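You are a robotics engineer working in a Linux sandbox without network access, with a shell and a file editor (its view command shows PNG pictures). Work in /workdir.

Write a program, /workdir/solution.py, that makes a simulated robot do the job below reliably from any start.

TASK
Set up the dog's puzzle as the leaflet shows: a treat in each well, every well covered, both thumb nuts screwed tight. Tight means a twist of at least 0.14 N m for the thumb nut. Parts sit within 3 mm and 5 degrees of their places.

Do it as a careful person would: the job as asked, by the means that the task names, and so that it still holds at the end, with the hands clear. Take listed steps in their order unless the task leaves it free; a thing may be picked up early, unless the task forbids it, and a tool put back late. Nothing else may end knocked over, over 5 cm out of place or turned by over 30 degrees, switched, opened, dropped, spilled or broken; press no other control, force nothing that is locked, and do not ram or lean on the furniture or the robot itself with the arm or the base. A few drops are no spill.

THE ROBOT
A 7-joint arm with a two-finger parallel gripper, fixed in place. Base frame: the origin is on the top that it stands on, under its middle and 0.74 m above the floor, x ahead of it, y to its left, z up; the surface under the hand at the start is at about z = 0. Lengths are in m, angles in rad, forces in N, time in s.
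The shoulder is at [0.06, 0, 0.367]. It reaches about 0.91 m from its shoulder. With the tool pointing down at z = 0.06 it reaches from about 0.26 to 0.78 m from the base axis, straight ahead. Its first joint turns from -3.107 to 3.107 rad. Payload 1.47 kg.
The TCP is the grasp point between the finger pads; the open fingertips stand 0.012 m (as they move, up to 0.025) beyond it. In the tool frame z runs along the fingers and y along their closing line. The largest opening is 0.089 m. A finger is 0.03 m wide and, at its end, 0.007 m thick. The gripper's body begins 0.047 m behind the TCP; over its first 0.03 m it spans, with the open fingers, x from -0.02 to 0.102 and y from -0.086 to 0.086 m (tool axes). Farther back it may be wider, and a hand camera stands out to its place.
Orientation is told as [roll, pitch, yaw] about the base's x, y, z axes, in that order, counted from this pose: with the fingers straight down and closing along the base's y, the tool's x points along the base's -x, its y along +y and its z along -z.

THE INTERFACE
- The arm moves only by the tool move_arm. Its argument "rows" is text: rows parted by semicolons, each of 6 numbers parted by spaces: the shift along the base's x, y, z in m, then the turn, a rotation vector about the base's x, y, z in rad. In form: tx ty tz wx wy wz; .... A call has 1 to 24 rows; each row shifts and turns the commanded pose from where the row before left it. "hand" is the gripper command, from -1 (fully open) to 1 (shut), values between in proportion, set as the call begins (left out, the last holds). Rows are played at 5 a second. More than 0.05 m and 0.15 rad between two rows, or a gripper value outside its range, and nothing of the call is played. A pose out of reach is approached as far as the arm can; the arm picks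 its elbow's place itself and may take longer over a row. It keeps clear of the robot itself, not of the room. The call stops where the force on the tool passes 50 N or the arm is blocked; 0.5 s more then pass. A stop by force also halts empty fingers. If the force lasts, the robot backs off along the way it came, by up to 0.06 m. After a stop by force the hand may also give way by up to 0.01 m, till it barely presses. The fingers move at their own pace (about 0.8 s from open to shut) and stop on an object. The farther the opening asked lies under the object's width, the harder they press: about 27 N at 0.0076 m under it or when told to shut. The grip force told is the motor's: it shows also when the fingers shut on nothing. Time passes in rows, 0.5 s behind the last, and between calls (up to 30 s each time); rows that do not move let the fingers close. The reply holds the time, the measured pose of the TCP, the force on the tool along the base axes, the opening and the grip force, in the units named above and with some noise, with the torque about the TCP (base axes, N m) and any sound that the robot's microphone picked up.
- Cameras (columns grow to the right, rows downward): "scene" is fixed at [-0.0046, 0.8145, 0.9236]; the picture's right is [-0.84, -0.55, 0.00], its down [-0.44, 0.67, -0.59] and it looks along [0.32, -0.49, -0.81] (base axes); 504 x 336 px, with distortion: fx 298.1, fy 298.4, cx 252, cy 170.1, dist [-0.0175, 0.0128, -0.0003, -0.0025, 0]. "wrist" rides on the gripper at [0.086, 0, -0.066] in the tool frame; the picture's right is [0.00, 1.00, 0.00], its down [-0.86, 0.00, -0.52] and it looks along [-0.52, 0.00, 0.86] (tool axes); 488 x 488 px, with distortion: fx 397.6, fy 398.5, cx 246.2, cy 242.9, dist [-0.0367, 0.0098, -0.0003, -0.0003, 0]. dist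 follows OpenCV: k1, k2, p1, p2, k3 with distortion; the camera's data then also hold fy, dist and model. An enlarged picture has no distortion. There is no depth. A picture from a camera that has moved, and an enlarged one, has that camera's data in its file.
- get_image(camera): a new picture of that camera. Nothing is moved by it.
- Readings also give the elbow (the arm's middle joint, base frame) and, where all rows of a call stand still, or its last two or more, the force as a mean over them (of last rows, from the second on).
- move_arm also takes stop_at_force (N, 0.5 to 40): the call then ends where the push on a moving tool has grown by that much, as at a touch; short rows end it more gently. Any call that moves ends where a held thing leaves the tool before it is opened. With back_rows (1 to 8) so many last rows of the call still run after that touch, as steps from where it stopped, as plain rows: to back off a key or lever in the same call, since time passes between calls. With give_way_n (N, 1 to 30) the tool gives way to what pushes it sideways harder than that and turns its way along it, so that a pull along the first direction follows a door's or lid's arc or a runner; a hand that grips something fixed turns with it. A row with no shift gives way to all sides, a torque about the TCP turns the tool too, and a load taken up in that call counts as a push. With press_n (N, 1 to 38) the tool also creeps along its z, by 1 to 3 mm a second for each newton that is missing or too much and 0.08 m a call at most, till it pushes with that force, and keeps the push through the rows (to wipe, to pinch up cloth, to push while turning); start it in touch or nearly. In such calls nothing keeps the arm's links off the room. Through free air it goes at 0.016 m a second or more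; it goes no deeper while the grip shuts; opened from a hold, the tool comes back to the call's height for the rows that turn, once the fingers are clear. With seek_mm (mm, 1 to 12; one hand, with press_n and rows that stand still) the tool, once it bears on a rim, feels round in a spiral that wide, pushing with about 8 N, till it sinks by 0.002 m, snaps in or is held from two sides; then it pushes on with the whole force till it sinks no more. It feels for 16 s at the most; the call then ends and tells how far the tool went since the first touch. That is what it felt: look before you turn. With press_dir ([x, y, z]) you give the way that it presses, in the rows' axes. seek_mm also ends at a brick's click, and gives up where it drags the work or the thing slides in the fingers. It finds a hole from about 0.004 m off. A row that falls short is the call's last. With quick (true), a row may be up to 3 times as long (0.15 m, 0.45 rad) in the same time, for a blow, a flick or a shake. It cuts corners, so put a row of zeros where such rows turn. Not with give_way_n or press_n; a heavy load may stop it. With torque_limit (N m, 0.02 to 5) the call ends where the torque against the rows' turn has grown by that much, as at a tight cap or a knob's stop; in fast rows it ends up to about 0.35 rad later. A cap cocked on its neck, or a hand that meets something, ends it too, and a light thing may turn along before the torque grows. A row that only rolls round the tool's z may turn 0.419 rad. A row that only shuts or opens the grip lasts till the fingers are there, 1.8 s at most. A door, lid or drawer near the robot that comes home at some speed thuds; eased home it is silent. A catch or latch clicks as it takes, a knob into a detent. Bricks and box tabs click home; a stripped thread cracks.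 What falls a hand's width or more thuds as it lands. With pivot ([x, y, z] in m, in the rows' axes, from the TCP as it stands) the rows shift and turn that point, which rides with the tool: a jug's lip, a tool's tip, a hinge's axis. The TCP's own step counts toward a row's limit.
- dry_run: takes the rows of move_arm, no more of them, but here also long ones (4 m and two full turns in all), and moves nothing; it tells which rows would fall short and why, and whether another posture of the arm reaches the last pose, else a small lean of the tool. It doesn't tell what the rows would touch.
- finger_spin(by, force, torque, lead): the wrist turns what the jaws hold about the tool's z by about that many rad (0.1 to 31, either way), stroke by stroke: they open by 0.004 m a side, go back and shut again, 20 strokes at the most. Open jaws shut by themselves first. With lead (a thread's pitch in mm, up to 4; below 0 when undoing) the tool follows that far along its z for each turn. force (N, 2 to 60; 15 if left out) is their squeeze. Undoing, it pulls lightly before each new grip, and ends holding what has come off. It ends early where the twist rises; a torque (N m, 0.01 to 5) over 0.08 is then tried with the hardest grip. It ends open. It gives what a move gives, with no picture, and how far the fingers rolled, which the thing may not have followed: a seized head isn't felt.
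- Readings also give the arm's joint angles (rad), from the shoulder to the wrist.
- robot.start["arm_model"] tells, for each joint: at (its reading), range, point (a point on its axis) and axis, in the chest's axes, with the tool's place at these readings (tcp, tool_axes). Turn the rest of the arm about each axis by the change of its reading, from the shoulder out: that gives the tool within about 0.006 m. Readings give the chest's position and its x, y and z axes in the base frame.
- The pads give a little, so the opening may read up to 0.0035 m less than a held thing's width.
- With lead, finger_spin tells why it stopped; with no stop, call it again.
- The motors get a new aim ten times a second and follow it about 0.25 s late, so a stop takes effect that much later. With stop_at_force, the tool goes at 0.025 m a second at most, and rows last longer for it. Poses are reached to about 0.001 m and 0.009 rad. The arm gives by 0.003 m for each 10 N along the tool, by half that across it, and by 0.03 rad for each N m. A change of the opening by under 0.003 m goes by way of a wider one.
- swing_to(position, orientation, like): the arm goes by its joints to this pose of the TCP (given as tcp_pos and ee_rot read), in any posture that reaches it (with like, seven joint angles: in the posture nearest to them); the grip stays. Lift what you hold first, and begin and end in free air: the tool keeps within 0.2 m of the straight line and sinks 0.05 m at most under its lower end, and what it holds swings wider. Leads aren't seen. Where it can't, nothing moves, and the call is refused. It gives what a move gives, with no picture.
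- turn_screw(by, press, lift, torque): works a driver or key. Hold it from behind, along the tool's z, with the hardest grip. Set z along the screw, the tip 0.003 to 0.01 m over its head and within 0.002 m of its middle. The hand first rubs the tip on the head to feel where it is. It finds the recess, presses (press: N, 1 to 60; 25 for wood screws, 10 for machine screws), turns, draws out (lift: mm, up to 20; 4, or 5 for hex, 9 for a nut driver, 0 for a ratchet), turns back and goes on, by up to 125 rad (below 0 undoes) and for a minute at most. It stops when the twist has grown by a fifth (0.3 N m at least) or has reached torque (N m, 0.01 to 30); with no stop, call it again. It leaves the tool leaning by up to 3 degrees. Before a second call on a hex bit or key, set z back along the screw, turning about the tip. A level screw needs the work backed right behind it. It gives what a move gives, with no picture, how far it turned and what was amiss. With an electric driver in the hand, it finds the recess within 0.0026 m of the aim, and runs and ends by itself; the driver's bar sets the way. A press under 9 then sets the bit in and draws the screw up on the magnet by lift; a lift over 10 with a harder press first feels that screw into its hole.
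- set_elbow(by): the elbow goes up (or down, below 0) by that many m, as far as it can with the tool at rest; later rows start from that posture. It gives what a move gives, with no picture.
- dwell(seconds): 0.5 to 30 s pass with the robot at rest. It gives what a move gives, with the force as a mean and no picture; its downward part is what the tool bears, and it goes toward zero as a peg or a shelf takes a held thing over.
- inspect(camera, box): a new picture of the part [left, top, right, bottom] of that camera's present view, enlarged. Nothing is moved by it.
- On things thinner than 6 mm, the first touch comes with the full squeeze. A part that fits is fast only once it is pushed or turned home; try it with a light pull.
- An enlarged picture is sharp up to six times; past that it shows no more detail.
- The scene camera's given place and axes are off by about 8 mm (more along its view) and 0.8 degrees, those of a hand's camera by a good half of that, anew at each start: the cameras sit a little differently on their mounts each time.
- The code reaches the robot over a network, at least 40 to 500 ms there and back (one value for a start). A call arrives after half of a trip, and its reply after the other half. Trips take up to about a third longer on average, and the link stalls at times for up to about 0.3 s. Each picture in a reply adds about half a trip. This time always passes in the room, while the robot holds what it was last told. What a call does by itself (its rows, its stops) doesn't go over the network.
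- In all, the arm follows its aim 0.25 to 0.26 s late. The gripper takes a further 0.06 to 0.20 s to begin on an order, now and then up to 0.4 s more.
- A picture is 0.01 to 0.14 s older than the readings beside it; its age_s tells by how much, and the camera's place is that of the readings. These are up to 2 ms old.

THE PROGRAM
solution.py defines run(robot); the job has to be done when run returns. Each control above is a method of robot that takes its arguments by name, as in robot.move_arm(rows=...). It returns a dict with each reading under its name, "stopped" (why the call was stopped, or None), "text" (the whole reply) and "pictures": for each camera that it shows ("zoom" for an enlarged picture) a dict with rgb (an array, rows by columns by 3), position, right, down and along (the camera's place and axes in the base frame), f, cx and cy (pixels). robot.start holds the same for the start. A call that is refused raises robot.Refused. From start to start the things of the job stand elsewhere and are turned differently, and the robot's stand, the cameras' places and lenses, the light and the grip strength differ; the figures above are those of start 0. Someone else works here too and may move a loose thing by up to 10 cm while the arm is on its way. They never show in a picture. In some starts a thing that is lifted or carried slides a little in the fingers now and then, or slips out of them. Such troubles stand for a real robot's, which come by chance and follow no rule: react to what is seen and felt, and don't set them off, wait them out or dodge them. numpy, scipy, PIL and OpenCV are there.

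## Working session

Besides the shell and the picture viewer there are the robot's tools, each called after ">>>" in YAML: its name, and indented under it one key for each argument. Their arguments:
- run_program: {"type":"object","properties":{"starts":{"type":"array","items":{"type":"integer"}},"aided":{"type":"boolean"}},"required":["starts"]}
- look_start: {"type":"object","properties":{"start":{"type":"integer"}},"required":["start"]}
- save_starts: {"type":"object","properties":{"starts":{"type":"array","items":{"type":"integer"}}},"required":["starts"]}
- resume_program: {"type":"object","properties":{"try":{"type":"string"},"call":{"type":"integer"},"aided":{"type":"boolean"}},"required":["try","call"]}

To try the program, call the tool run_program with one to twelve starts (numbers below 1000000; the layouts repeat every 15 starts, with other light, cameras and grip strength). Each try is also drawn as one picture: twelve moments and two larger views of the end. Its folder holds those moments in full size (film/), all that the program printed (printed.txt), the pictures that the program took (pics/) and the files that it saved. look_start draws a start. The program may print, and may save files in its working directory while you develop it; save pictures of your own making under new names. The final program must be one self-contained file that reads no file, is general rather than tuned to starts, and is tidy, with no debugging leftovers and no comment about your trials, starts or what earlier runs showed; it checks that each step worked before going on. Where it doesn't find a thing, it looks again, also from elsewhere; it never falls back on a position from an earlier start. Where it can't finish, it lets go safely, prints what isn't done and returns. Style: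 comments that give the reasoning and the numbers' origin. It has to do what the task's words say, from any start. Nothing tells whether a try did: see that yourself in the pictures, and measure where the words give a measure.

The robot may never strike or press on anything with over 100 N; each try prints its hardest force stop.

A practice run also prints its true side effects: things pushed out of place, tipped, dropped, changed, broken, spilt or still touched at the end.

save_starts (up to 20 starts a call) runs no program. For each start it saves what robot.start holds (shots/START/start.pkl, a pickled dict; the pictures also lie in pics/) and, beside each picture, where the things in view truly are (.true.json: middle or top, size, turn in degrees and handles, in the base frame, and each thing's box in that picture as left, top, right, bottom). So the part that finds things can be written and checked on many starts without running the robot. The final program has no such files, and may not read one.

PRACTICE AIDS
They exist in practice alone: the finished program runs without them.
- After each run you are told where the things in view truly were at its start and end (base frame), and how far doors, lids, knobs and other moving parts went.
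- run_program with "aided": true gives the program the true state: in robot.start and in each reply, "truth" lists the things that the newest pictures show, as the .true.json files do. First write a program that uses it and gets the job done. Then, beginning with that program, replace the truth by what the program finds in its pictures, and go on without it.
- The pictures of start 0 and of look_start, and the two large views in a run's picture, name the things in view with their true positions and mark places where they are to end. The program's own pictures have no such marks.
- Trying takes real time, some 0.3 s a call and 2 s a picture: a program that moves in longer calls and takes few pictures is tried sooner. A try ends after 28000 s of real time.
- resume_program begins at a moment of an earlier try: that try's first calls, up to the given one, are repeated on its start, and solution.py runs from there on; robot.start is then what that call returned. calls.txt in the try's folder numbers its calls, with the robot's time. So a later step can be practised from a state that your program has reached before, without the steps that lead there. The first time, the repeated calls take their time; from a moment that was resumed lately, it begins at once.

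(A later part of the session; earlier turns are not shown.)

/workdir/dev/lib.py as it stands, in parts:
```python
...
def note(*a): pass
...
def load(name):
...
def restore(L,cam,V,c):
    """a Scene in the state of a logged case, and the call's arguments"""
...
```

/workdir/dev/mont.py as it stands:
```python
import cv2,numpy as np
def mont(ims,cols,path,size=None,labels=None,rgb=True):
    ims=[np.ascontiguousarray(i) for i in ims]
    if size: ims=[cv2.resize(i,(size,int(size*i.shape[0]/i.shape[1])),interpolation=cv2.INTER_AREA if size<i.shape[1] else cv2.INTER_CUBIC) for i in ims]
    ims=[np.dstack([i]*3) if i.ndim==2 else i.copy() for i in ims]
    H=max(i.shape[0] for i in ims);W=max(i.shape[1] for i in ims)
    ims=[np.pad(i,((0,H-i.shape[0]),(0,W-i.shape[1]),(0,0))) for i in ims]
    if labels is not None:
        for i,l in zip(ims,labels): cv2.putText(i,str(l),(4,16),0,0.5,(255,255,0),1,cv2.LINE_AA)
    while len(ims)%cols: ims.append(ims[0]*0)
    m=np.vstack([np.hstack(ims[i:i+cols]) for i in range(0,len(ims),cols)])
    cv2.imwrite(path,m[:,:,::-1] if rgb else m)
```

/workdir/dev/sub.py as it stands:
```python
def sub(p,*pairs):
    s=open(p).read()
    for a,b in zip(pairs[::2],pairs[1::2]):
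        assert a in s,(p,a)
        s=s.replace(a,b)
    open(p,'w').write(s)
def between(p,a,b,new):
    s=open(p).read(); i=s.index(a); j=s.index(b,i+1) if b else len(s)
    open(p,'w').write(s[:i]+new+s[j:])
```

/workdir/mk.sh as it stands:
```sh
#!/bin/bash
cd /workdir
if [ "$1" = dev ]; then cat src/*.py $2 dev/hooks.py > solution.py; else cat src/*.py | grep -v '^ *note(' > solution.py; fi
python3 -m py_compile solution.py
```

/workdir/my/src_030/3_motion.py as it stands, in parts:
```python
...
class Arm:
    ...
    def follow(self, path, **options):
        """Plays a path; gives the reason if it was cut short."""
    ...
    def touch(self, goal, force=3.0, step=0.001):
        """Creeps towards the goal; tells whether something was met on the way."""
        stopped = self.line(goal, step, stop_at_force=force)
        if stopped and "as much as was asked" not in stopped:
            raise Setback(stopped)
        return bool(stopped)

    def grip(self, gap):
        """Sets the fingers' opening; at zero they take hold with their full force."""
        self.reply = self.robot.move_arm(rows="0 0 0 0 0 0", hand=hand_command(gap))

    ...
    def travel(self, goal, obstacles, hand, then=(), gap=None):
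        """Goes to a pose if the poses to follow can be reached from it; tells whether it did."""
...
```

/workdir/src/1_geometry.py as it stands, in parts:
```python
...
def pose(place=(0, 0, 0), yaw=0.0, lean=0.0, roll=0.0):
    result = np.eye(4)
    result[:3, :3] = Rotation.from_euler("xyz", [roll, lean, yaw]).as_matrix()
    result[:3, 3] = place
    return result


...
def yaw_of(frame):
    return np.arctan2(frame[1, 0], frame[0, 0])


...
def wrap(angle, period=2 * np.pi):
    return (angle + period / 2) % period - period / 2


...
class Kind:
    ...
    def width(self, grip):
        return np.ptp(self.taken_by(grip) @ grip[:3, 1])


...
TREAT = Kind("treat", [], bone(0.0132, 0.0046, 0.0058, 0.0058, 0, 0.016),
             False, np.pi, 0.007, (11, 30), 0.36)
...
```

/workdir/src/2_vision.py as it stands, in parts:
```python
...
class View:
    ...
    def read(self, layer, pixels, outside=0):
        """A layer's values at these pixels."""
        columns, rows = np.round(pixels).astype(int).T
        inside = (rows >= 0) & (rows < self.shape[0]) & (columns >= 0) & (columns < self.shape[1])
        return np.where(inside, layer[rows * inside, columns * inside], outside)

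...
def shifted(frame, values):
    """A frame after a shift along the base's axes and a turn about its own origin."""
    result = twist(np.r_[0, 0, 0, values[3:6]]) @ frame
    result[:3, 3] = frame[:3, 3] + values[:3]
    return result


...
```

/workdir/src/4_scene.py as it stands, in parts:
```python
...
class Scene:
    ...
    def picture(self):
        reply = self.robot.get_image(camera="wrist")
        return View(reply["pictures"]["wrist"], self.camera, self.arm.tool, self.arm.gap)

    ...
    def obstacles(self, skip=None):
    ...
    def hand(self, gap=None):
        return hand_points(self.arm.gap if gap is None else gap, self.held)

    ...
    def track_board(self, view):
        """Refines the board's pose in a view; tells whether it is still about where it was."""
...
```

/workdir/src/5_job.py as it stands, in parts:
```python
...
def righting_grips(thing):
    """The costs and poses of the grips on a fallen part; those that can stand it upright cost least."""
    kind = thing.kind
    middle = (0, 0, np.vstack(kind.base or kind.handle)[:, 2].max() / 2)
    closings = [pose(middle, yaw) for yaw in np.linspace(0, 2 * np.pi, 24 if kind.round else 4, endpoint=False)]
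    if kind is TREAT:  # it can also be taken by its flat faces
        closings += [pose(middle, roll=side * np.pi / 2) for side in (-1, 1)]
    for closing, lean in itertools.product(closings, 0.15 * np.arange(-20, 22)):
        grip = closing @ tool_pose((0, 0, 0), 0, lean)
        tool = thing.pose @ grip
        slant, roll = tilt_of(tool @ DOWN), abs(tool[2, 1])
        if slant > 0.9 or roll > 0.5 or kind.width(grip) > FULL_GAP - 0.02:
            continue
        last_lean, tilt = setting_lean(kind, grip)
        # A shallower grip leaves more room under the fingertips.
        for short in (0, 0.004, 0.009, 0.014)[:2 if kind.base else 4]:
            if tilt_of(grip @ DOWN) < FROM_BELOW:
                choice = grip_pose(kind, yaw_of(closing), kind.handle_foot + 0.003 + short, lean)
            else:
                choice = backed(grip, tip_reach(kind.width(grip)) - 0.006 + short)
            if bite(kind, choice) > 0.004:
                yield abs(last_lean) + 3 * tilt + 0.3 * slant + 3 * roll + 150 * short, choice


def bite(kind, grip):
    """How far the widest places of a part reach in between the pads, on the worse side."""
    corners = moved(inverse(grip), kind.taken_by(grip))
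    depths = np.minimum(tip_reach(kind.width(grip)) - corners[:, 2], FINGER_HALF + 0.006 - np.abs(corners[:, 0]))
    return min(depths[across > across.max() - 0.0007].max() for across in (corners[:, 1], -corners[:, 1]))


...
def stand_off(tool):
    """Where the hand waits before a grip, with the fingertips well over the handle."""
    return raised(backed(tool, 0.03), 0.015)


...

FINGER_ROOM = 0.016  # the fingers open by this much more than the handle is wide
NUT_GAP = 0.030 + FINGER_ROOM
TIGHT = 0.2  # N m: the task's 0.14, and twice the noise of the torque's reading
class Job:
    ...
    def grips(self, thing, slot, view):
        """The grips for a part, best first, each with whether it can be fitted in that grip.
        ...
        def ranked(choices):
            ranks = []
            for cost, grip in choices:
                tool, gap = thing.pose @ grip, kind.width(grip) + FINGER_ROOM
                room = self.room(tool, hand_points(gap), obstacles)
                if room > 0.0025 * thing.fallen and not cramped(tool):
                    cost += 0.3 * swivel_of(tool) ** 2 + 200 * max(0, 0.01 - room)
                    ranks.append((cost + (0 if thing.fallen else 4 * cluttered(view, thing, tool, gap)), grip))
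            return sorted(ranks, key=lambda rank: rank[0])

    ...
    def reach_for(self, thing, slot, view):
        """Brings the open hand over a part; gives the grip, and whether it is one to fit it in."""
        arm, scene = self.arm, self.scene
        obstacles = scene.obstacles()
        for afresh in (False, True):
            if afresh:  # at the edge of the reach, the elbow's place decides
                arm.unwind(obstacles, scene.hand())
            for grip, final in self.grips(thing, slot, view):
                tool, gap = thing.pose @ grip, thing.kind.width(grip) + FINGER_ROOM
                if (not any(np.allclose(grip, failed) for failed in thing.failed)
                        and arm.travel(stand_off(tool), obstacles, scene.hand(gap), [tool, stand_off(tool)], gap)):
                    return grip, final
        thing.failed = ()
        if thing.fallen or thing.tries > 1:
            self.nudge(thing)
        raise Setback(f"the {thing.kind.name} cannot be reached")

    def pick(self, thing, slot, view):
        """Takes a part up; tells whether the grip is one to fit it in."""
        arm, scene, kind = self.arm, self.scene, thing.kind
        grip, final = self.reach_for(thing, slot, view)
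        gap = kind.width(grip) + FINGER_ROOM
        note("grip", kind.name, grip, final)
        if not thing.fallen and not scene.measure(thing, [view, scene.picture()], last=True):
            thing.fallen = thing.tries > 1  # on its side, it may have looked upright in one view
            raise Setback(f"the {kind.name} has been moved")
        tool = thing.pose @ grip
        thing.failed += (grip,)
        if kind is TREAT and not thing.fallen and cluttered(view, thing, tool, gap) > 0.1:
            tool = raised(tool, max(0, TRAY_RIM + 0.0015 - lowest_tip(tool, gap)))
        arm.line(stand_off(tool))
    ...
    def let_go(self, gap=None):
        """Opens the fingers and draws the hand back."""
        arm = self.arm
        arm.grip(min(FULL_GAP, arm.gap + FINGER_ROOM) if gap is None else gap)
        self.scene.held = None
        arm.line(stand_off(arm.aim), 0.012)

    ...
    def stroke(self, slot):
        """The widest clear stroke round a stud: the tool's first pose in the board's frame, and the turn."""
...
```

View /workdir/my/show.png

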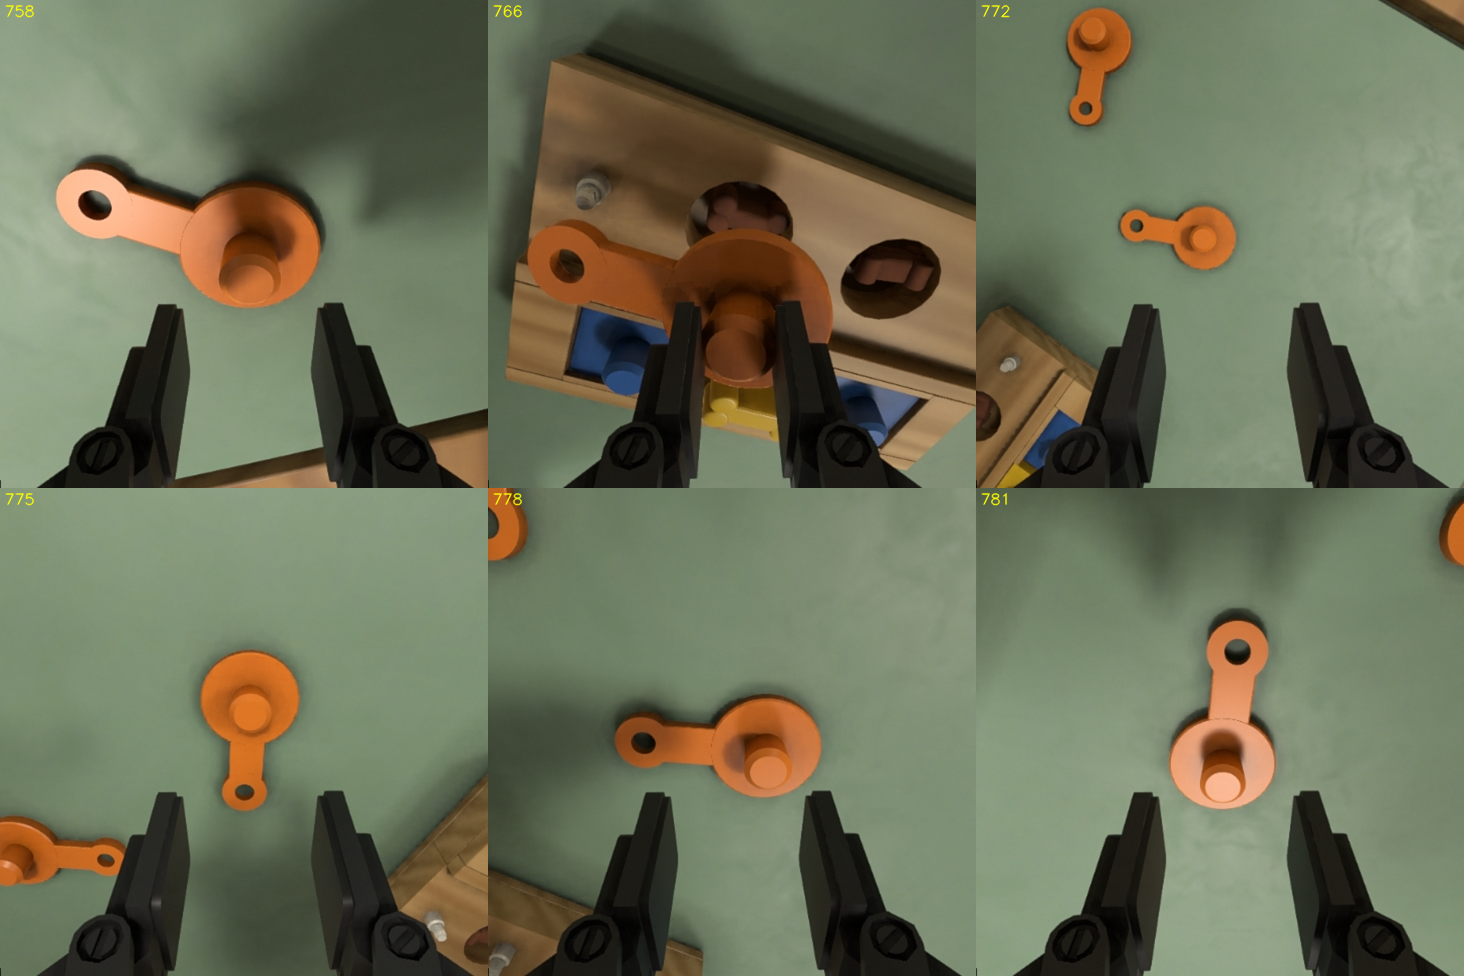

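```bash
cd /workdir && python3 - <<'E'
exec(open('dev/sub.py').read())
sub('src/5_job.py','''            if bite(kind, choice) > 0.004:
                yield abs(last_lean) + 3 * tilt + 0.3 * slant + 3 * roll + 150 * short, choice
''','''            # A treat that sticks out of a well is taken by that end.
            for shift in (0, -0.012, 0.012)[:3 if kind is TREAT else 1]:
                shifted_grip = pose((shift, 0, 0)) @ choice
                if bite(kind, shifted_grip) > 0.004:
                    yield (abs(last_lean) + 3 * tilt + 0.3 * slant + 3 * roll + 150 * (short + abs(shift)),
                           shifted_grip)
''','''FINGER_ROOM = 0.016  # the fingers open by this much more than the handle is wide
''','''def opening(thing, grip):
    """The gap with which the fingers go round a part; less for one that may have fallen into a corner."""
    return thing.kind.width(grip) + FINGER_ROOM / (1 + thing.fallen)


FINGER_ROOM = 0.016  # the fingers open by this much more than the handle is wide
''','''tool, gap = thing.pose @ grip, kind.width(grip) + FINGER_ROOM
                room''','''tool, gap = thing.pose @ grip, opening(thing, grip)
                room''','''tool, gap = thing.pose @ grip, thing.kind.width(grip) + FINGER_ROOM''','''tool, gap = thing.pose @ grip, opening(thing, grip)''',
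'''        gap = kind.width(grip) + FINGER_ROOM
        note("grip"''','''        gap = opening(thing, grip)
        note("grip"''')
E
cat > dev/t_right.py <<'E'
import sys,os,time
exec(open('dev/lib.py').read())
for run in sys.argv[1:]:
    L,cam,V=load(run); out=[]
    for sb in [x for x in L['notes'] if x[1]=='setback' and 'cannot be reached' in x[2]]:
        cs=[c for c in L['cases'] if sb[0]-35<=c['n']<=sb[0] and c['name']=='examine_fallen']
        if not cs: continue
        c=cs[-1]
        sc,args=restore(L,cam,V,c); th=args[0]
        sc.loose=[t for t in sc.loose if not (t.kind is th.kind and np.allclose(t.pose,th.pose))]
        ns=[x for x in L['notes'] if x[1]=='fallen' and x[0]>=c['n']][0]
        th.pose=ns[3]; th.fallen=True
        job=Job.__new__(Job); job.scene=sc; t=time.time()
        g=list(job.grips(th,None,None))
        out.append(f"{sb[0]}:{th.kind.name[:3]} up{abs(th.pose[2,0]):.1f} {len(g)}")
    print(run,' | '.join(out),'%.1fs'%(time.time()-t))
E
python3 dev/t_right.py 032_start53 032_start54 032_start55 032_start50 028_start52 028_start47 028_start43
```

```text
032_start53 104:tre up1.0 3 | 127:tre up1.0 1 | 150:tre up1.0 1 | 173:tre up1.0 2 | 196:tre up1.0 2 | 219:tre up1.0 12 | 543:tre up0.5 0 | 565:tre up0.5 0 | 588:tre up0.5 0 | 611:tre up0.0 0 | 630:tre up0.0 0 | 644:tre up0.0 0 3.3s
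032_start54 204:tre up0.8 6 | 229:tre up0.8 6 | 254:tre up0.7 6 | 279:tre up0.7 6 | 304:tre up0.7 6 | 329:tre up0.7 6 | 354:tre up0.7 6 0.9s
032_start55 111:tre up1.0 10 | 302:tre up0.0 0 | 377:tre up0.7 12 | 401:tre up0.6 12 | 425:tre up0.6 12 | 449:tre up0.6 0 | 474:tre up0.0 0 2.7s
032_start50 320:tre up1.0 3 | 343:tre up1.0 2 | 365:tre up1.0 2 | 392:tre up1.0 2 | 414:tre up1.0 3 | 441:tre up1.0 3 | 464:tre up1.0 3 3.3s
028_start52 115:tre up0.4 0 | 136:tre up0.5 4 | 234:tre up0.4 0 | 257:tre up0.4 0 3.5s
028_start47 80:tre up0.8 10 | 100:tre up0.8 10 | 118:tre up0.8 12 | 138:tre up0.7 12 | 158:tre up0.0 0 | 255:tre up0.0 0 | 276:tre up0.0 0 | 299:tre up0.0 0 | 320:tre up0.0 0 | 342:tre up0.0 0 | 364:tre up0.0 0 | 386:tre up0.0 0 4.1s
028_start43 761:thu up0.5 0 | 784:thu up0.6 8 | 833:thu up0.0 0 | 856:thu up0.0 0 | 879:thu up0.2 0 | 902:thu up0.2 0 10.6s
```

```bash
cd /workdir; python3 - <<'E'
import pickle,glob
for r in sorted(glob.glob('runs/030*'))[:12]:
    L=pickle.load(open(r+'/log.pkl','rb'))
    S=[e for e in L['log'] if e['call']=='finger_spin']
    out=[];tot=0
    for e in S:
        tot+=e['reply']['fingers rolled']
        if e['reply']['stopped']: out.append('%.1f %s'%(tot,{k:v for k,v in e['reply'].items() if 'twist' in k or k=='sound'})); tot=0; last=e
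    print(r[9:],out)
print(last['reply']['text'])
L=pickle.load(open('runs/032_start53/log.pkl','rb'))
print([t for e in L['log'][-6:] for t in e['reply'].get('truth') or [] if 'nut' in t['name']][-1])
E
```

```text
start100 ['37.4 {}', '2.8 {}', '2.8 {}', '37.8 {}']
start101 ['38.3 {}', '37.8 {}']
start102 ['37.8 {}', '37.4 {}']
start103 ['38.3 {}', '38.3 {}']
start104 ['37.8 {}', '37.4 {}']
start105 ['37.4 {}', '37.8 {}']
start106 ['37.8 {}', '38.8 {}']
start107 ['37.4 {}', '37.4 {}']
start108 ['37.9 {}', '37.8 {}']
start109 ['38.0 {}', '37.8 {}']
start110 ['37.4 {}', '38.3 {}']
start112 ['39.8 {}', '37.6 {}']
time: 1131.6
tcp_pos: [0.5553, -0.1619, 0.0692]
ee_rot: [-0.002, 0.002, 2.487]
wrist_force: [1.1, 0.6, -1.1]
mean force: [0.03, 0.07, 0.03]
torque: [0.0, 0.02, 0.01]
finger_gap: 0.0434
grasp_force: 0.1
joint angles: [-0.157, 0.616, -0.155, 2.023, 0.183, 0.515, 0.209]
elbow: [0.2717, -0.0409, 0.5757]
chest position: [0.0001, 0.0, 0.367]
chest axes: [[1.0, 0.0, 0.0], [0.0, 1.0, 0.0], [0.0, 0.0, 1.0]]
fingers rolled: 1.309
strokes: 3
stopped: the twist at the wrist rose to the torque asked for
{'name': 'thumb nut', 'centre': [0.367, -0.173, 0.049], 'size': [0.03, 0.03, 0.016], 'yaw': 19.0, 'tilt': 0, 'foot_top_z': [0.041, 0.057]}
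```

```bash
cd /workdir && cat > dev/twist.py <<'E'

# ---- dev: measures how tight the nuts are, by turning them on (left) and off (right) in small steps
_steps=leaflet_steps
def leaflet_steps():
    return _steps()[8:]
_do=Job.do
def _measuring(self):
    _do(self)
    arm,scene=self.arm,self.scene
    for slot,sign in zip(scene.slots[-2:],(-1,1)):
        start,turn=self.stroke(slot)
        tool=scene.board@start@pose(yaw=turn/2)
        arm.travel(stand_off(tool),scene.obstacles(slot),scene.hand(NUT_GAP),[tool],NUT_GAP)
        scene.track_board(scene.picture()); tool=scene.board@start@pose(yaw=turn/2)
        arm.touch(tool,step=0.004); arm.grip(0)
        y0=yaw_of(arm.tool); out=[]
        for i in range(14):
            arm.follow([shifted(arm.aim,np.array([0,0,0,0,0,sign*0.015]))])
            t=np.mean([self.robot.dwell(seconds=0.5)['torque'][2] for _ in range(3)])
            out.append('%.3f:%.2f'%(wrap(yaw_of(arm.tool)-y0),t))
            if abs(t)>0.26: break
        print(slot.name,'on' if sign<0 else 'off',*out)
        self.let_go(NUT_GAP)
Job.do=_measuring
E
./mk.sh dev dev/twist.py
```

```text
(no output)
```

>>> run_program:
  starts: [57,59]
  aided: true

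```text
start 57: the program ran to its end; ended at 919 s after 380 calls; force stops 0; side effects: none; picture: runs/033_start57/film.png
truly, at the start (base frame, m): puzzle board middle [0.443, -0.145, 0.025], turned 41.0 degrees; bone treat middle [0.294, 0.033, 0.012], turned 116.0 degrees; bone treat middle [0.368, 0.084, 0.008], turned 170.0 degrees; bone treat middle [0.176, -0.159, 0.008], turned 180.0 degrees; bone treat middle [0.291, -0.303, 0.008], turned 143.0 degrees; bone treat middle [0.179, 0.119, 0.008], turned -46.0 degrees; puzzle slider middle [0.496, -0.389, 0.014], turned 51.0 degrees; swing cover middle [0.572, -0.53, 0.015], turned -87.0 degrees; puzzle slider middle [0.605, -0.352, 0.014], turned 15.0 degrees; swing cover middle [0.755, -0.322, 0.015], turned 15.0 degrees; bone block middle [0.641, -0.189, 0.016], turned -165.0 degrees; thumb nut middle [0.419, 0.032, 0.008], turned -15.0 degrees; thumb nut middle [0.362, 0.162, 0.008], turned -52.0 degrees; dog puzzle leaflet middle [0.617, 0.056, 0.133], turned -45.0 degrees; treat tray middle [0.251, -0.032, 0.005], turned -45.0 degrees
truly, at the end (base frame, m): puzzle board middle [0.441, -0.145, 0.025], turned 41.0 degrees; bone treat middle [0.294, 0.033, 0.012], turned 116.0 degrees; bone treat middle [0.368, 0.084, 0.008], turned 170.0 degrees; bone treat middle [0.176, -0.159, 0.008], turned 180.0 degrees; bone treat middle [0.291, -0.303, 0.008], turned 143.0 degrees; bone treat middle [0.179, 0.119, 0.008], turned -46.0 degrees; puzzle slider middle [0.496, -0.389, 0.014], turned 51.0 degrees; swing cover middle [0.463, -0.071, 0.047], turned -138.0 degrees; puzzle slider middle [0.605, -0.352, 0.014], turned 15.0 degrees; swing cover middle [0.365, -0.157, 0.047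], turned 41.0 degrees; bone block middle [0.641, -0.189, 0.016], turned -165.0 degrees; thumb nut middle [0.335, -0.183, 0.049], turned 16.0 degrees; thumb nut middle [0.492, -0.044, 0.049], turned 58.0 degrees; dog puzzle leaflet middle [0.617, 0.056, 0.133], turned -45.0 degrees; treat tray middle [0.251, -0.032, 0.005], turned -45.0 degrees
left thumb nut on -0.009:0.01 -0.024:0.00 -0.035:-0.02 -0.056:0.12 -0.068:0.11 -0.081:0.07 -0.103:0.01 -0.115:0.09 -0.130:0.01 -0.147:-0.02 -0.159:0.02 -0.175:0.03 -0.192:-0.04 -0.206:-0.06
right thumb nut off 0.005:-0.12 0.021:-0.15 0.035:-0.20 0.054:-0.19 0.068:-0.14 0.082:-0.20 0.096:-0.22 0.115:-0.19 0.129:-0.22 0.143:-0.19 0.157:-0.19 0.174:-0.18 0.188:-0.19 0.202:-0.17
The puzzle is set up.

start 59: the program ran to its end; ended at 850 s after 368 calls; force stops 0; side effects: none; picture: runs/033_start59/film.png
truly, at the start (base frame, m): puzzle board middle [0.297, -0.307, 0.025], turned -90.0 degrees; bone treat middle [0.448, -0.279, 0.008], turned 137.0 degrees; bone treat middle [0.276, -0.015, 0.012], turned -72.0 degrees; bone treat middle [0.457, -0.118, 0.008], turned -56.0 degrees; bone treat middle [0.372, -0.086, 0.012], turned -154.0 degrees; bone treat middle [0.35, 0.081, 0.008], turned -36.0 degrees; puzzle slider middle [0.298, -0.689, 0.014], turned -149.0 degrees; swing cover middle [0.079, -0.586, 0.015], turned 18.0 degrees; puzzle slider middle [0.228, -0.529, 0.014], turned 6.0 degrees; swing cover middle [0.466, -0.563, 0.015], turned 46.0 degrees; bone block middle [0.446, -0.404, 0.016], turned 11.0 degrees; thumb nut middle [0.281, 0.129, 0.008], turned -93.0 degrees; thumb nut middle [0.468, 0.108, 0.008], turned 168.0 degrees
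truly, at the end (base frame, m): puzzle board middle [0.296, -0.308, 0.025], turned -90.0 degrees; bone treat middle [0.448, -0.279, 0.008], turned 137.0 degrees; bone treat middle [0.276, -0.015, 0.012], turned -72.0 degrees; bone treat middle [0.457, -0.118, 0.008], turned -56.0 degrees; bone treat middle [0.372, -0.086, 0.012], turned -154.0 degrees; bone treat middle [0.35, 0.081, 0.008], turned -36.0 degrees; puzzle slider middle [0.298, -0.689, 0.014], turned -149.0 degrees; swing cover middle [0.337, -0.372, 0.047], turned 91.0 degrees; puzzle slider middle [0.228, -0.529, 0.014], turned 6.0 degrees; swing cover middle [0.338, -0.243, 0.047], turned -90.0 degrees; bone block middle [0.446, -0.404, 0.016], turned 11.0 degrees; thumb nut middle [0.338, -0.412, 0.049], turned -115.0 degrees; thumb nut middle [0.337, -0.202, 0.049], turned -157.0 degrees; dog puzzle leaflet middle [0.615, -0.224, 0.133], turned -92.0 degrees; treat tray middle [0.287, -0.062, 0.005], turned -83.0 degrees
152 setback the thumb nut has been moved
left thumb nut on -0.011:-0.02 -0.027:0.06 -0.042:0.17 -0.058:0.15 -0.073:0.07 -0.086:-0.01 -0.096:0.08 -0.114:0.15 -0.131:0.12 -0.142:0.06 -0.161:0.07 -0.178:0.06 -0.187:0.10 -0.206:0.05
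right thumb nut off 0.006:0.01 0.018:0.02 0.032:-0.06 0.049:-0.01 0.065:-0.03 0.079:-0.14 0.098:-0.15 0.105:-0.01 0.123:-0.17 0.140:-0.05 0.158:-0.21 0.172:-0.04 0.182:-0.07 0.199:-0.07
The puzzle is set up.
```

```bash
cd /workdir && python3 - <<'E'
import pickle,glob,numpy as np
for r in ('033_start57','033_start59'):
    L=pickle.load(open(f'runs/{r}/log.pkl','rb'))
    first=[e['n'] for e in L['log'] if e['call']=='dwell'][0]
    print(r,'first dwell',first)
    for e in L['log']:
        rp=e['reply']
        if e['n']>first-45 and e['call']=='get_image': print(e['n'],[(t['centre'][:2],t['yaw']) for t in rp['truth'] if 'nut' in t['name']])
    if '57' in r:
      for e in L['log']:
        rp=e['reply']
        if first-3<=e['n']<first+36 and 'torque' in rp: print(e['n'],e['call'][:5],rp['ee_rot'][2],rp['torque'],rp.get('mean force'),rp['finger_gap'],rp['grasp_force'])
E
```

```text
033_start57 first dwell 260
241 [([0.335, -0.183], 16.0), ([0.493, -0.044], 49.0)]
244 [([0.335, -0.183], 16.0), ([0.493, -0.044], 49.0)]
245 [([0.335, -0.183], 16.0), ([0.493, -0.044], 49.0)]
248 [([0.335, -0.183], 16.0), ([0.493, -0.044], 49.0)]
249 [([0.335, -0.183], 16.0), ([0.493, -0.044], 49.0)]
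256 [([0.335, -0.183], 16.0), ([0.493, -0.044], 49.0)]
319 [([0.335, -0.183], 16.0), ([0.493, -0.044], 49.0)]
257 move_ 2.552 [0.03, -0.02, 0.0] None 0.0455 0.0
258 move_ 2.557 [0.05, -0.03, -0.04] [0.78, 2.08, 1.0] 0.0301 28.0
259 move_ 2.548 [0.03, -0.02, 0.22] None 0.0301 28.5
260 dwell 2.545 [-0.11, 0.09, 0.08] [1.61, 2.67, 0.21] 0.0301 28.2
261 dwell 2.543 [-0.12, 0.05, 0.02] [1.77, 2.75, 0.13] 0.0301 27.7
262 dwell 2.539 [-0.12, 0.09, -0.07] [2.27, 3.12, 0.08] 0.0301 28.7
263 move_ 2.533 [-0.07, 0.09, 0.09] None 0.0301 28.1
264 dwell 2.531 [-0.12, 0.13, 0.06] [-0.3, 2.71, 0.22] 0.0295 28.2
265 dwell 2.527 [-0.11, 0.1, 0.0] [0.0, 3.04, -0.03] 0.0295 28.3
266 dwell 2.526 [-0.13, 0.12, -0.05] [0.01, 3.3, 0.04] 0.0295 27.9
267 move_ 2.522 [-0.11, 0.07, 0.13] None 0.0295 28.6
268 dwell 2.52 [-0.09, 0.07, 0.02] [0.26, 3.16, 0.48] 0.0295 27.7
269 dwell 2.519 [-0.09, 0.1, 0.0] [0.3, 3.41, 0.26] 0.0295 28.0
270 dwell 2.517 [-0.09, 0.08, -0.08] [0.35, 3.91, 0.23] 0.0295 27.7
271 move_ 2.501 [0.04, 0.0, 0.17] None 0.0295 28.0
272 dwell 2.501 [0.03, 0.02, 0.16] [0.31, 2.57, 0.03] 0.0295 27.3
273 dwell 2.499 [0.08, 0.01, 0.12] [0.55, 2.93, -0.17] 0.0295 27.8
274 dwell 2.499 [0.05, -0.05, 0.07] [0.15, 2.62, -0.08] 0.0295 28.5
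275 move_ 2.489 [0.02, 0.0, 0.14] None 0.0295 28.0
276 dwell 2.487 [0.05, 0.0, 0.14] [2.07, 3.56, -0.08] 0.0295 28.3
277 dwell 2.487 [0.06, -0.02, 0.1] [1.86, 3.46, -0.01] 0.0295 27.8
278 dwell 2.487 [0.07, -0.03, 0.1] [2.01, 3.54, -0.02] 0.0295 27.3
279 move_ 2.476 [0.04, 0.0, 0.17] None 0.0295 27.7
280 dwell 2.47 [0.01, 0.01, 0.12] [1.0, 3.31, 0.1] 0.0295 27.7
281 dwell 2.468 [-0.05, 0.08, 0.08] [0.6, 2.75, 0.45] 0.0295 27.9
282 dwell 2.468 [-0.02, 0.05, 0.02] [0.74, 3.29, 0.01] 0.0295 28.3
283 move_ 2.454 [-0.02, 0.02, 0.15] None 0.0295 27.2
284 dwell 2.45 [-0.08, 0.09, 0.08] [0.51, 0.57, -0.04] 0.0295 27.7
285 dwell 2.449 [-0.12, 0.0, -0.03] [1.05, 0.41, 0.09] 0.0295 28.0
286 dwell 2.449 [-0.04, 0.03, -0.03] [1.11, 0.21, -0.14] 0.0295 28.0
287 move_ 2.442 [-0.05, 0.02, 0.17] None 0.0295 28.1
288 dwell 2.44 [-0.01, -0.05, 0.1] [2.39, 1.15, -0.17] 0.0295 28.0
289 dwell 2.44 [0.03, -0.03, 0.1] [2.44, 1.37, -0.07] 0.0295 27.4
290 dwell 2.44 [-0.01, -0.01, 0.07] [2.44, 1.29, -0.11] 0.0295 27.6
291 move_ 2.427 [-0.01, -0.02, 0.15] None 0.0295 28.1
292 dwell 2.426 [-0.08, 0.06, 0.02] [2.23, 1.19, 0.03] 0.0295 27.5
293 dwell 2.424 [-0.09, 0.09, 0.0] [2.51, 1.52, 0.08] 0.0295 27.9
294 dwell 2.424 [-0.11, 0.06, 0.0] [2.04, 1.27, 0.2] 0.0295 27.8
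295 move_ 2.41 [-0.06, 0.06, 0.17] None 0.0295 28.0
033_start59 first dwell 248
238 [([0.338, -0.413], -117.0), ([0.338, -0.203], -154.0)]
241 [([0.338, -0.413], -117.0), ([0.338, -0.203], -154.0)]
244 [([0.338, -0.413], -117.0), ([0.338, -0.203], -154.0)]
307 [([0.338, -0.413], -117.0), ([0.338, -0.203], -157.0)]
```

```bash
cd /workdir && cat mk.sh && wc -l src/*.py && cat src/1_geometry.py
```

```text
#!/bin/bash
cd /workdir
if [ "$1" = dev ]; then cat src/*.py $2 dev/hooks.py > solution.py; else cat src/*.py | grep -v '^ *note(' > solution.py; fi
python3 -m py_compile solution.py
   324 src/1_geometry.py
   505 src/2_vision.py
   332 src/3_motion.py
   413 src/4_scene.py
   604 src/5_job.py
  2178 total
"""Sets up the dog's puzzle in the order of its leaflet.

The leaflet's steps: a treat into each of the five wells; a slider in at the middle of the
channel and along to the left; the other one along to the right; the bone block between them;
a swing cover onto each stud; a thumb nut onto each stud, screwed tight.

Everything is found with the hand's camera, by fitting models of the parts to its pictures.
Lengths are in m, angles in rad and forces in N; a pose is a 4 x 4 matrix.
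"""
import contextlib
import itertools
from dataclasses import dataclass

import cv2
import numpy as np
from scipy import ndimage
from scipy.spatial.transform import Rotation


class Setback(Exception):
    """A step did not work; it can be tried again."""


class Stuck(Exception):
    """The job cannot be taken further."""


# ------------------------------------------------------------------------------------ poses

def pose(place=(0, 0, 0), yaw=0.0, lean=0.0, roll=0.0):
    result = np.eye(4)
    result[:3, :3] = Rotation.from_euler("xyz", [roll, lean, yaw]).as_matrix()
    result[:3, 3] = place
    return result


DOWN = np.diag([-1.0, 1.0, -1.0, 1.0])  # the tool's axes when ee_rot reads zero


def tool_pose(place, yaw, lean=0.0, roll=0.0):
    """The lean is about the fingers' closing line; above zero it raises the camera's side."""
    return pose(place, yaw, lean, roll) @ DOWN


def twist(six):
    """The pose made of a shift and a rotation vector."""
    result = pose(six[:3])
    result[:3, :3] = Rotation.from_rotvec(six[3:]).as_matrix()
    return result


def inverse(frame):
    return np.linalg.inv(frame)


def moved(frame, points):
    return np.asarray(points) @ frame[:3, :3].T + frame[:3, 3]


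def raised(frame, height):
    return pose((0, 0, height)) @ frame


def backed(tool, distance):
    """The tool pose drawn back along its fingers."""
    return tool @ pose((0, 0, -distance))


def turn_between(first, second):
    return Rotation.from_matrix(second[:3, :3] @ first[:3, :3].T).as_rotvec()


def apart(first, second):
    """The horizontal distance between two poses."""
    return np.linalg.norm(first[:2, 3] - second[:2, 3])


def yaw_of(frame):
    return np.arctan2(frame[1, 0], frame[0, 0])


def tilt_of(frame):
    return np.arccos(np.clip(frame[2, 2], -1, 1))


def wrap(angle, period=2 * np.pi):
    return (angle + period / 2) % period - period / 2


# ----------------------------------------------------------------------------------- shapes
# The sizes of the board, the parts and the leaflet were measured in enlarged pictures taken
# from several sides. A solid is the convex hull of its corners.

def disc(radius, z, x=0.0, y=0.0, corners=32):
    angles = np.linspace(0, 2 * np.pi, corners, endpoint=False)
    return np.c_[x + radius * np.cos(angles), y + radius * np.sin(angles), np.full(corners, z)]


def turned(profile, x=0.0, y=0.0, corners=32):
    """A round solid from its (radius, height) pairs."""
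    return np.vstack([disc(radius, z, x, y, corners) for radius, z in profile])


def cuboid(xs, ys, zs):
    return np.array(list(itertools.product(xs, ys, zs)), float)


def plate(half_length, half_width, height):
    """A flat box; the middles of its sides are among its corners, as places to grip it."""
    return cuboid((-half_length, 0, half_length), (-half_width, 0, half_width), (0, height))


def knob(foot, top):
    return turned([(0.012, foot), (0.012, top - 0.004), (0.009, top)])


def bone(half_length, half_width, radius, waist, foot, top):
    """A bar with two round lobes at either end."""
    profile = [(radius - 0.0006, foot), (radius, foot + 0.0006), (radius, top - 0.002), (radius - 0.002, top)]
    return [cuboid((-half_length, half_length), (-waist, waist), (foot + 0.001, top - 0.0015))] + [
        turned(profile, i * half_length, j * half_width, 16) for i in (-1, 1) for j in (-1, 1)]


FROM_BELOW = 1.1  # fingers that lean further against a part no longer clear its base


@dataclass(eq=False)
class Kind:
    """A kind of part. Its frame lies in the middle of its foot, under the place to grip."""
    name: str
    base: list        # solids that the fingers stay above
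    handle: list      # solids that the fingers take
    round: bool       # whether the handle can be taken from any side
    symmetry: float   # the turn after which it looks the same; 0 for any turn
    tip: float        # the fingertips' height over its foot when it is taken for fitting
    hue: tuple        # in degrees, once the picture is balanced on the table's green
    saturation: float  # the least

    def __post_init__(self):
        self.solids = self.base + self.handle
        self.corners = np.vstack(self.solids)
        self.height = self.corners[:, 2].max()
        self.handle_foot = min(solid[:, 2].min() for solid in self.handle)

    def taken_by(self, grip):
        """The corners of what a tool posed so in its frame closes on: from below, that is its base."""
        return np.vstack(self.base if self.base and tilt_of(grip @ DOWN) > FROM_BELOW else self.handle)

    def width(self, grip):
        return np.ptp(self.taken_by(grip) @ grip[:3, 1])


# A treat is taken by its upper half, so that it hangs into the well before it is let go.
TREAT = Kind("treat", [], bone(0.0132, 0.0046, 0.0058, 0.0058, 0, 0.016),
             False, np.pi, 0.007, (11, 30), 0.36)
# On the slider and the block the fingertips stay over the channel's lips, 10.6 mm high.
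SLIDER = Kind("slider", [np.vstack([plate(0.0309, 0.027, 0.005), plate(0.0271, 0.0299, 0.005)])],
              [knob(0.005, 0.027)], True, np.pi, 0.0125, (195, 240), 0.25)
BLOCK = Kind("bone block", [plate(0.0334, 0.030, 0.009)],
             bone(0.0187, 0.0058, 0.0072, 0.007, 0.009, 0.0307), False, np.pi, 0.014, (42, 58), 0.6)
COVER_ARM = 0.065  # from the cover's knob to its eye
COVER = Kind("swing cover", [turned([(0.030, 0), (0.030, 0.007)]),
                             turned([(0.015, 0), (0.015, 0.007)], COVER_ARM),
                             cuboid((0.025, 0.058), (-0.011, 0.011), (0, 0.007))],
             [knob(0.007, 0.029)], True, 2 * np.pi, 0.011, (17, 33), 0.42)
NUT = Kind("thumb nut", [], [turned([(0.015, 0), (0.015, 0.013), (0.0125, 0.0162)])],
           True, 0, 0.003, (-15, 12), 0.36)
KINDS = (TREAT, SLIDER, BLOCK, COVER, NUT)


@dataclass(eq=False)
class Thing:
    kind: Kind
    pose: np.ndarray
    match: float = 1.0  # how well its model covered its patch of colour, 0 to 1
    tries: int = 0      # how often the hand has set out for it
    failed: tuple = ()  # the grips that the hand could not close on it
    fallen: bool = False  # whether it may lie on top of something, or not upright


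# The board's frame is on the table under its middle: x runs along the channel, to the right as
# the leaflet draws it, and y towards the studs.
BOARD_X, BOARD_Y = 0.130, 0.085
DECK = 0.0315        # the level of the wells' rims, on which all covers lie
RAIL = 0.0421        # the top of the channel's rails and lips
RAIL_BACK = -0.001   # where the rails' half of the board ends
CHANNEL_Y, CHANNEL_END, CHANNEL_HALF = -0.043, 0.100, 0.031
LIP_START, LIP_HALF = 0.034, 0.0257
WELL_RADIUS, WELL_FLOOR = 0.0243, 0.009
WELLS = [(-0.068, CHANNEL_Y), (0.0, CHANNEL_Y), (0.068, CHANNEL_Y), (-0.040, 0.042), (0.040, 0.042)]
STUDS = [(-0.105, 0.042), (0.105, 0.042)]
STUD_SHOULDER, STUD_TOP = 0.041, 0.0498
PITCH = 0.00125  # the standard one for a stud 8 mm thick

RAIL_SOLIDS = [
    cuboid((-BOARD_X, BOARD_X), (-BOARD_Y, CHANNEL_Y - CHANNEL_HALF), (DECK, RAIL)),
    cuboid((-BOARD_X, BOARD_X), (CHANNEL_Y + CHANNEL_HALF, RAIL_BACK), (DECK, RAIL)),
    cuboid((-BOARD_X, -CHANNEL_END), (-BOARD_Y, RAIL_BACK), (DECK, RAIL)),
    cuboid((CHANNEL_END, BOARD_X), (-BOARD_Y, RAIL_BACK), (DECK, RAIL)),
] + [cuboid((i * LIP_START, i * CHANNEL_END), CHANNEL_Y + j * np.array([LIP_HALF, CHANNEL_HALF]), (DECK, RAIL))
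     for i in (-1, 1) for j in (-1, 1)]
BOARD_SOLIDS = [cuboid((-BOARD_X, BOARD_X), (-BOARD_Y, BOARD_Y), (0, DECK))] + RAIL_SOLIDS + [
    turned([(0.006, DECK), (0.006, STUD_SHOULDER), (0.003, STUD_TOP)], x, y, 8) for x, y in STUDS]


def along_edges(segments, spacing):
    """Points along straight edges, with the edges' directions."""
    points, directions = [], []
    for start, end in np.asarray(segments, float):
        length = np.linalg.norm(end - start)
        count = int(np.ceil(length / spacing))
        points.append(start + np.outer((np.arange(count) + 0.5) / count, end - start))
        directions.append(np.tile((end - start) / length, (count, 1)))
    return np.vstack(points), np.vstack(directions)


def inner_edges():
    """The board's edges that show from above: the wells' rims, the rails' back and the channel."""
    segments = [((-BOARD_X, RAIL_BACK, RAIL), (BOARD_X, RAIL_BACK, RAIL))]
    for x, y in WELLS:
        rim = disc(WELL_RADIUS, DECK, x, y, 48)
        segments += zip(rim, np.roll(rim, -1, axis=0))
    for side in (-1, 1):
        end, lips = side * CHANNEL_END, (CHANNEL_Y - LIP_HALF, CHANNEL_Y + LIP_HALF)
        segments += [[(end, y, RAIL) for y in lips]]
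        segments += [((side * LIP_START, y, RAIL), (end, y, RAIL)) for y in lips]
    return along_edges(segments, 0.004)


INNER_EDGES = inner_edges()


def board_edges(eye):
    """The inner edges, and those of the outer sides that show from this place in the board's frame."""
    x, y = BOARD_X, BOARD_Y
    sides = [((-x, -y), (x, -y), RAIL), ((x, -y), (x, RAIL_BACK), RAIL), ((x, 0.012), (x, y), DECK),
             ((x, y), (-x, y), DECK), ((-x, y), (-x, 0.012), DECK), ((-x, RAIL_BACK), (-x, -y), RAIL)]
    segments = []
    for start, end, top in sides:
        along = np.subtract(end, start)
        facing = (eye[:2] - start) @ (along[1], -along[0]) / np.linalg.norm(along) / eye[2]
        # Of a side that is seen at a grazing angle, the top is lost in the stronger edge at its foot.
        levels = [top] if facing < 0 else [0] if facing < 0.15 else [0, top]
        segments += [((*start, z), (*end, z)) for z in levels]
    return [np.vstack(pair) for pair in zip(INNER_EDGES, along_edges(segments, 0.004))]


TRAY_FLOOR, TRAY_RIM = 0.004, 0.010

# The leaflet's frame is in the middle of its front edge on the table, with y to its back. Its
# sheet leans back by 30 degrees over a flat foot; LEAFLET_SHEET has y up the sheet.
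LEAFLET_HALF, LEAFLET_LENGTH, LEAFLET_DEPTH = 0.210, 0.306, 0.193
LEAFLET_SHEET = pose(roll=np.radians(60))
# In tiles, so that the sheet can be drawn into a picture even when it reaches behind the camera.
LEAFLET_TILES = [cuboid((x, x + LEAFLET_HALF / 2), (y, y + LEAFLET_LENGTH / 4), (-0.004, 0))
                 for x in LEAFLET_HALF * np.arange(-1, 1, 0.5)
                 for y in LEAFLET_LENGTH * np.arange(0, 1, 0.25)]
LEAFLET_FOOT = cuboid((-LEAFLET_HALF, LEAFLET_HALF), (0, LEAFLET_DEPTH), (0, 0.003))
LEAFLET_HULL = np.vstack([moved(LEAFLET_SHEET, np.vstack(LEAFLET_TILES)), LEAFLET_FOOT])
LEAFLET_BACKING = [LEAFLET_FOOT, cuboid((-1.5, 1.5), (LEAFLET_DEPTH + 0.01, 1.0), (0, 2.0))]  # and a wall


@dataclass(eq=False)
class Slot:
    """A place on the board, in its frame, where the leaflet wants a part."""
    name: str
    kind: Kind
    pose: np.ndarray
    lying: np.ndarray = None  # where its part was let go of, or last seen, on the board
    tight: bool = False       # whether a nut's twist has risen
    done: bool = False


def leaflet_steps():
    sides = (("left", -1), ("right", 1))
    names = ("front left", "front middle", "front right", "back left", "back right")
    return ([Slot(f"treat in the {name} well", TREAT, pose((x, y, WELL_FLOOR)))
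             for name, (x, y) in zip(names, WELLS)]
            + [Slot(f"{name} slider", SLIDER, pose((*WELLS[1 + side], DECK))) for name, side in sides]
            + [Slot("bone block", BLOCK, pose((*WELLS[1], DECK)))]
            + [Slot(f"{name} swing cover", COVER, pose((*well, DECK), np.pi * (side < 0)))
               for (name, side), well in zip(sides, WELLS[3:])]
            + [Slot(f"{name} thumb nut", NUT, pose((*stud, STUD_SHOULDER)))
               for (name, _), stud in zip(sides, STUDS)])


# ------------------------------------------------------------------------------ robot's shape
SHOULDER = np.array([0.06, 0.0, 0.367])
FULL_GAP = 0.0888
FINGER_HALF = 0.015
CAMERA_PLACE = np.array([0.086, 0.0, -0.066])  # in the tool's frame
CAMERA_AXIS = np.array([-0.5176, 0.0, 0.8557])
STRAIGHT_DOWN = 0.544  # the lean at which the camera looks straight down


def tip_reach(gap):
    """How far the fingertips stand beyond the TCP, as felt by touching the table."""
    return np.interp(gap, [0, 0.022, 0.034, 0.045, 0.067, FULL_GAP],
                     [0.0246, 0.0252, 0.0247, 0.0238, 0.0196, 0.0123])


def finger_solids(gap):
    """Both fingers in the tool's frame: the thin end, the thick part and the links."""
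    tip, half = tip_reach(gap), gap / 2
    steps = ((0.007, tip - 0.017, tip), (0.016, -0.030, tip - 0.017),
             (0.026, -0.047, -0.030), (0.042, -0.090, -0.047))
    return [cuboid((-FINGER_HALF, FINGER_HALF), (side * half, side * (half + thick)), (top, end))
            for side in (-1, 1) for thick, top, end in steps]


HAND_SOLIDS = [
    cuboid((-0.021, 0.021), (-0.052, 0.052), (-0.080, -0.047)),  # the body's front
    cuboid((-0.036, 0.036), (-0.052, 0.052), (-0.135, -0.080)),  # the body's back
    cuboid((-0.064, -0.036), (-0.020, 0.020), (-0.135, -0.078)),  # the box on its side
    cuboid((0.066, 0.104), (-0.014, 0.014), (-0.088, -0.047)),  # the camera
    cuboid((0.036, 0.075), (-0.006, 0.006), (-0.115, -0.075)),  # the camera's stalk
]
STAND_SOLIDS = [
    cuboid((-0.155, 0.130), (-0.130, 0.225), (0.070, 0.100)),  # the plate under the arm
    cuboid((-0.105, 0.105), (-0.105, 0.105), (0.0, 0.070)),  # its foot
    cuboid((0.020, 0.100), (-0.040, 0.040), (0.100, 0.430)),  # the core of the arm's column
    cuboid((-0.165, -0.075), (0.125, 0.215), (0.100, 1.5)),  # the mast
]
```

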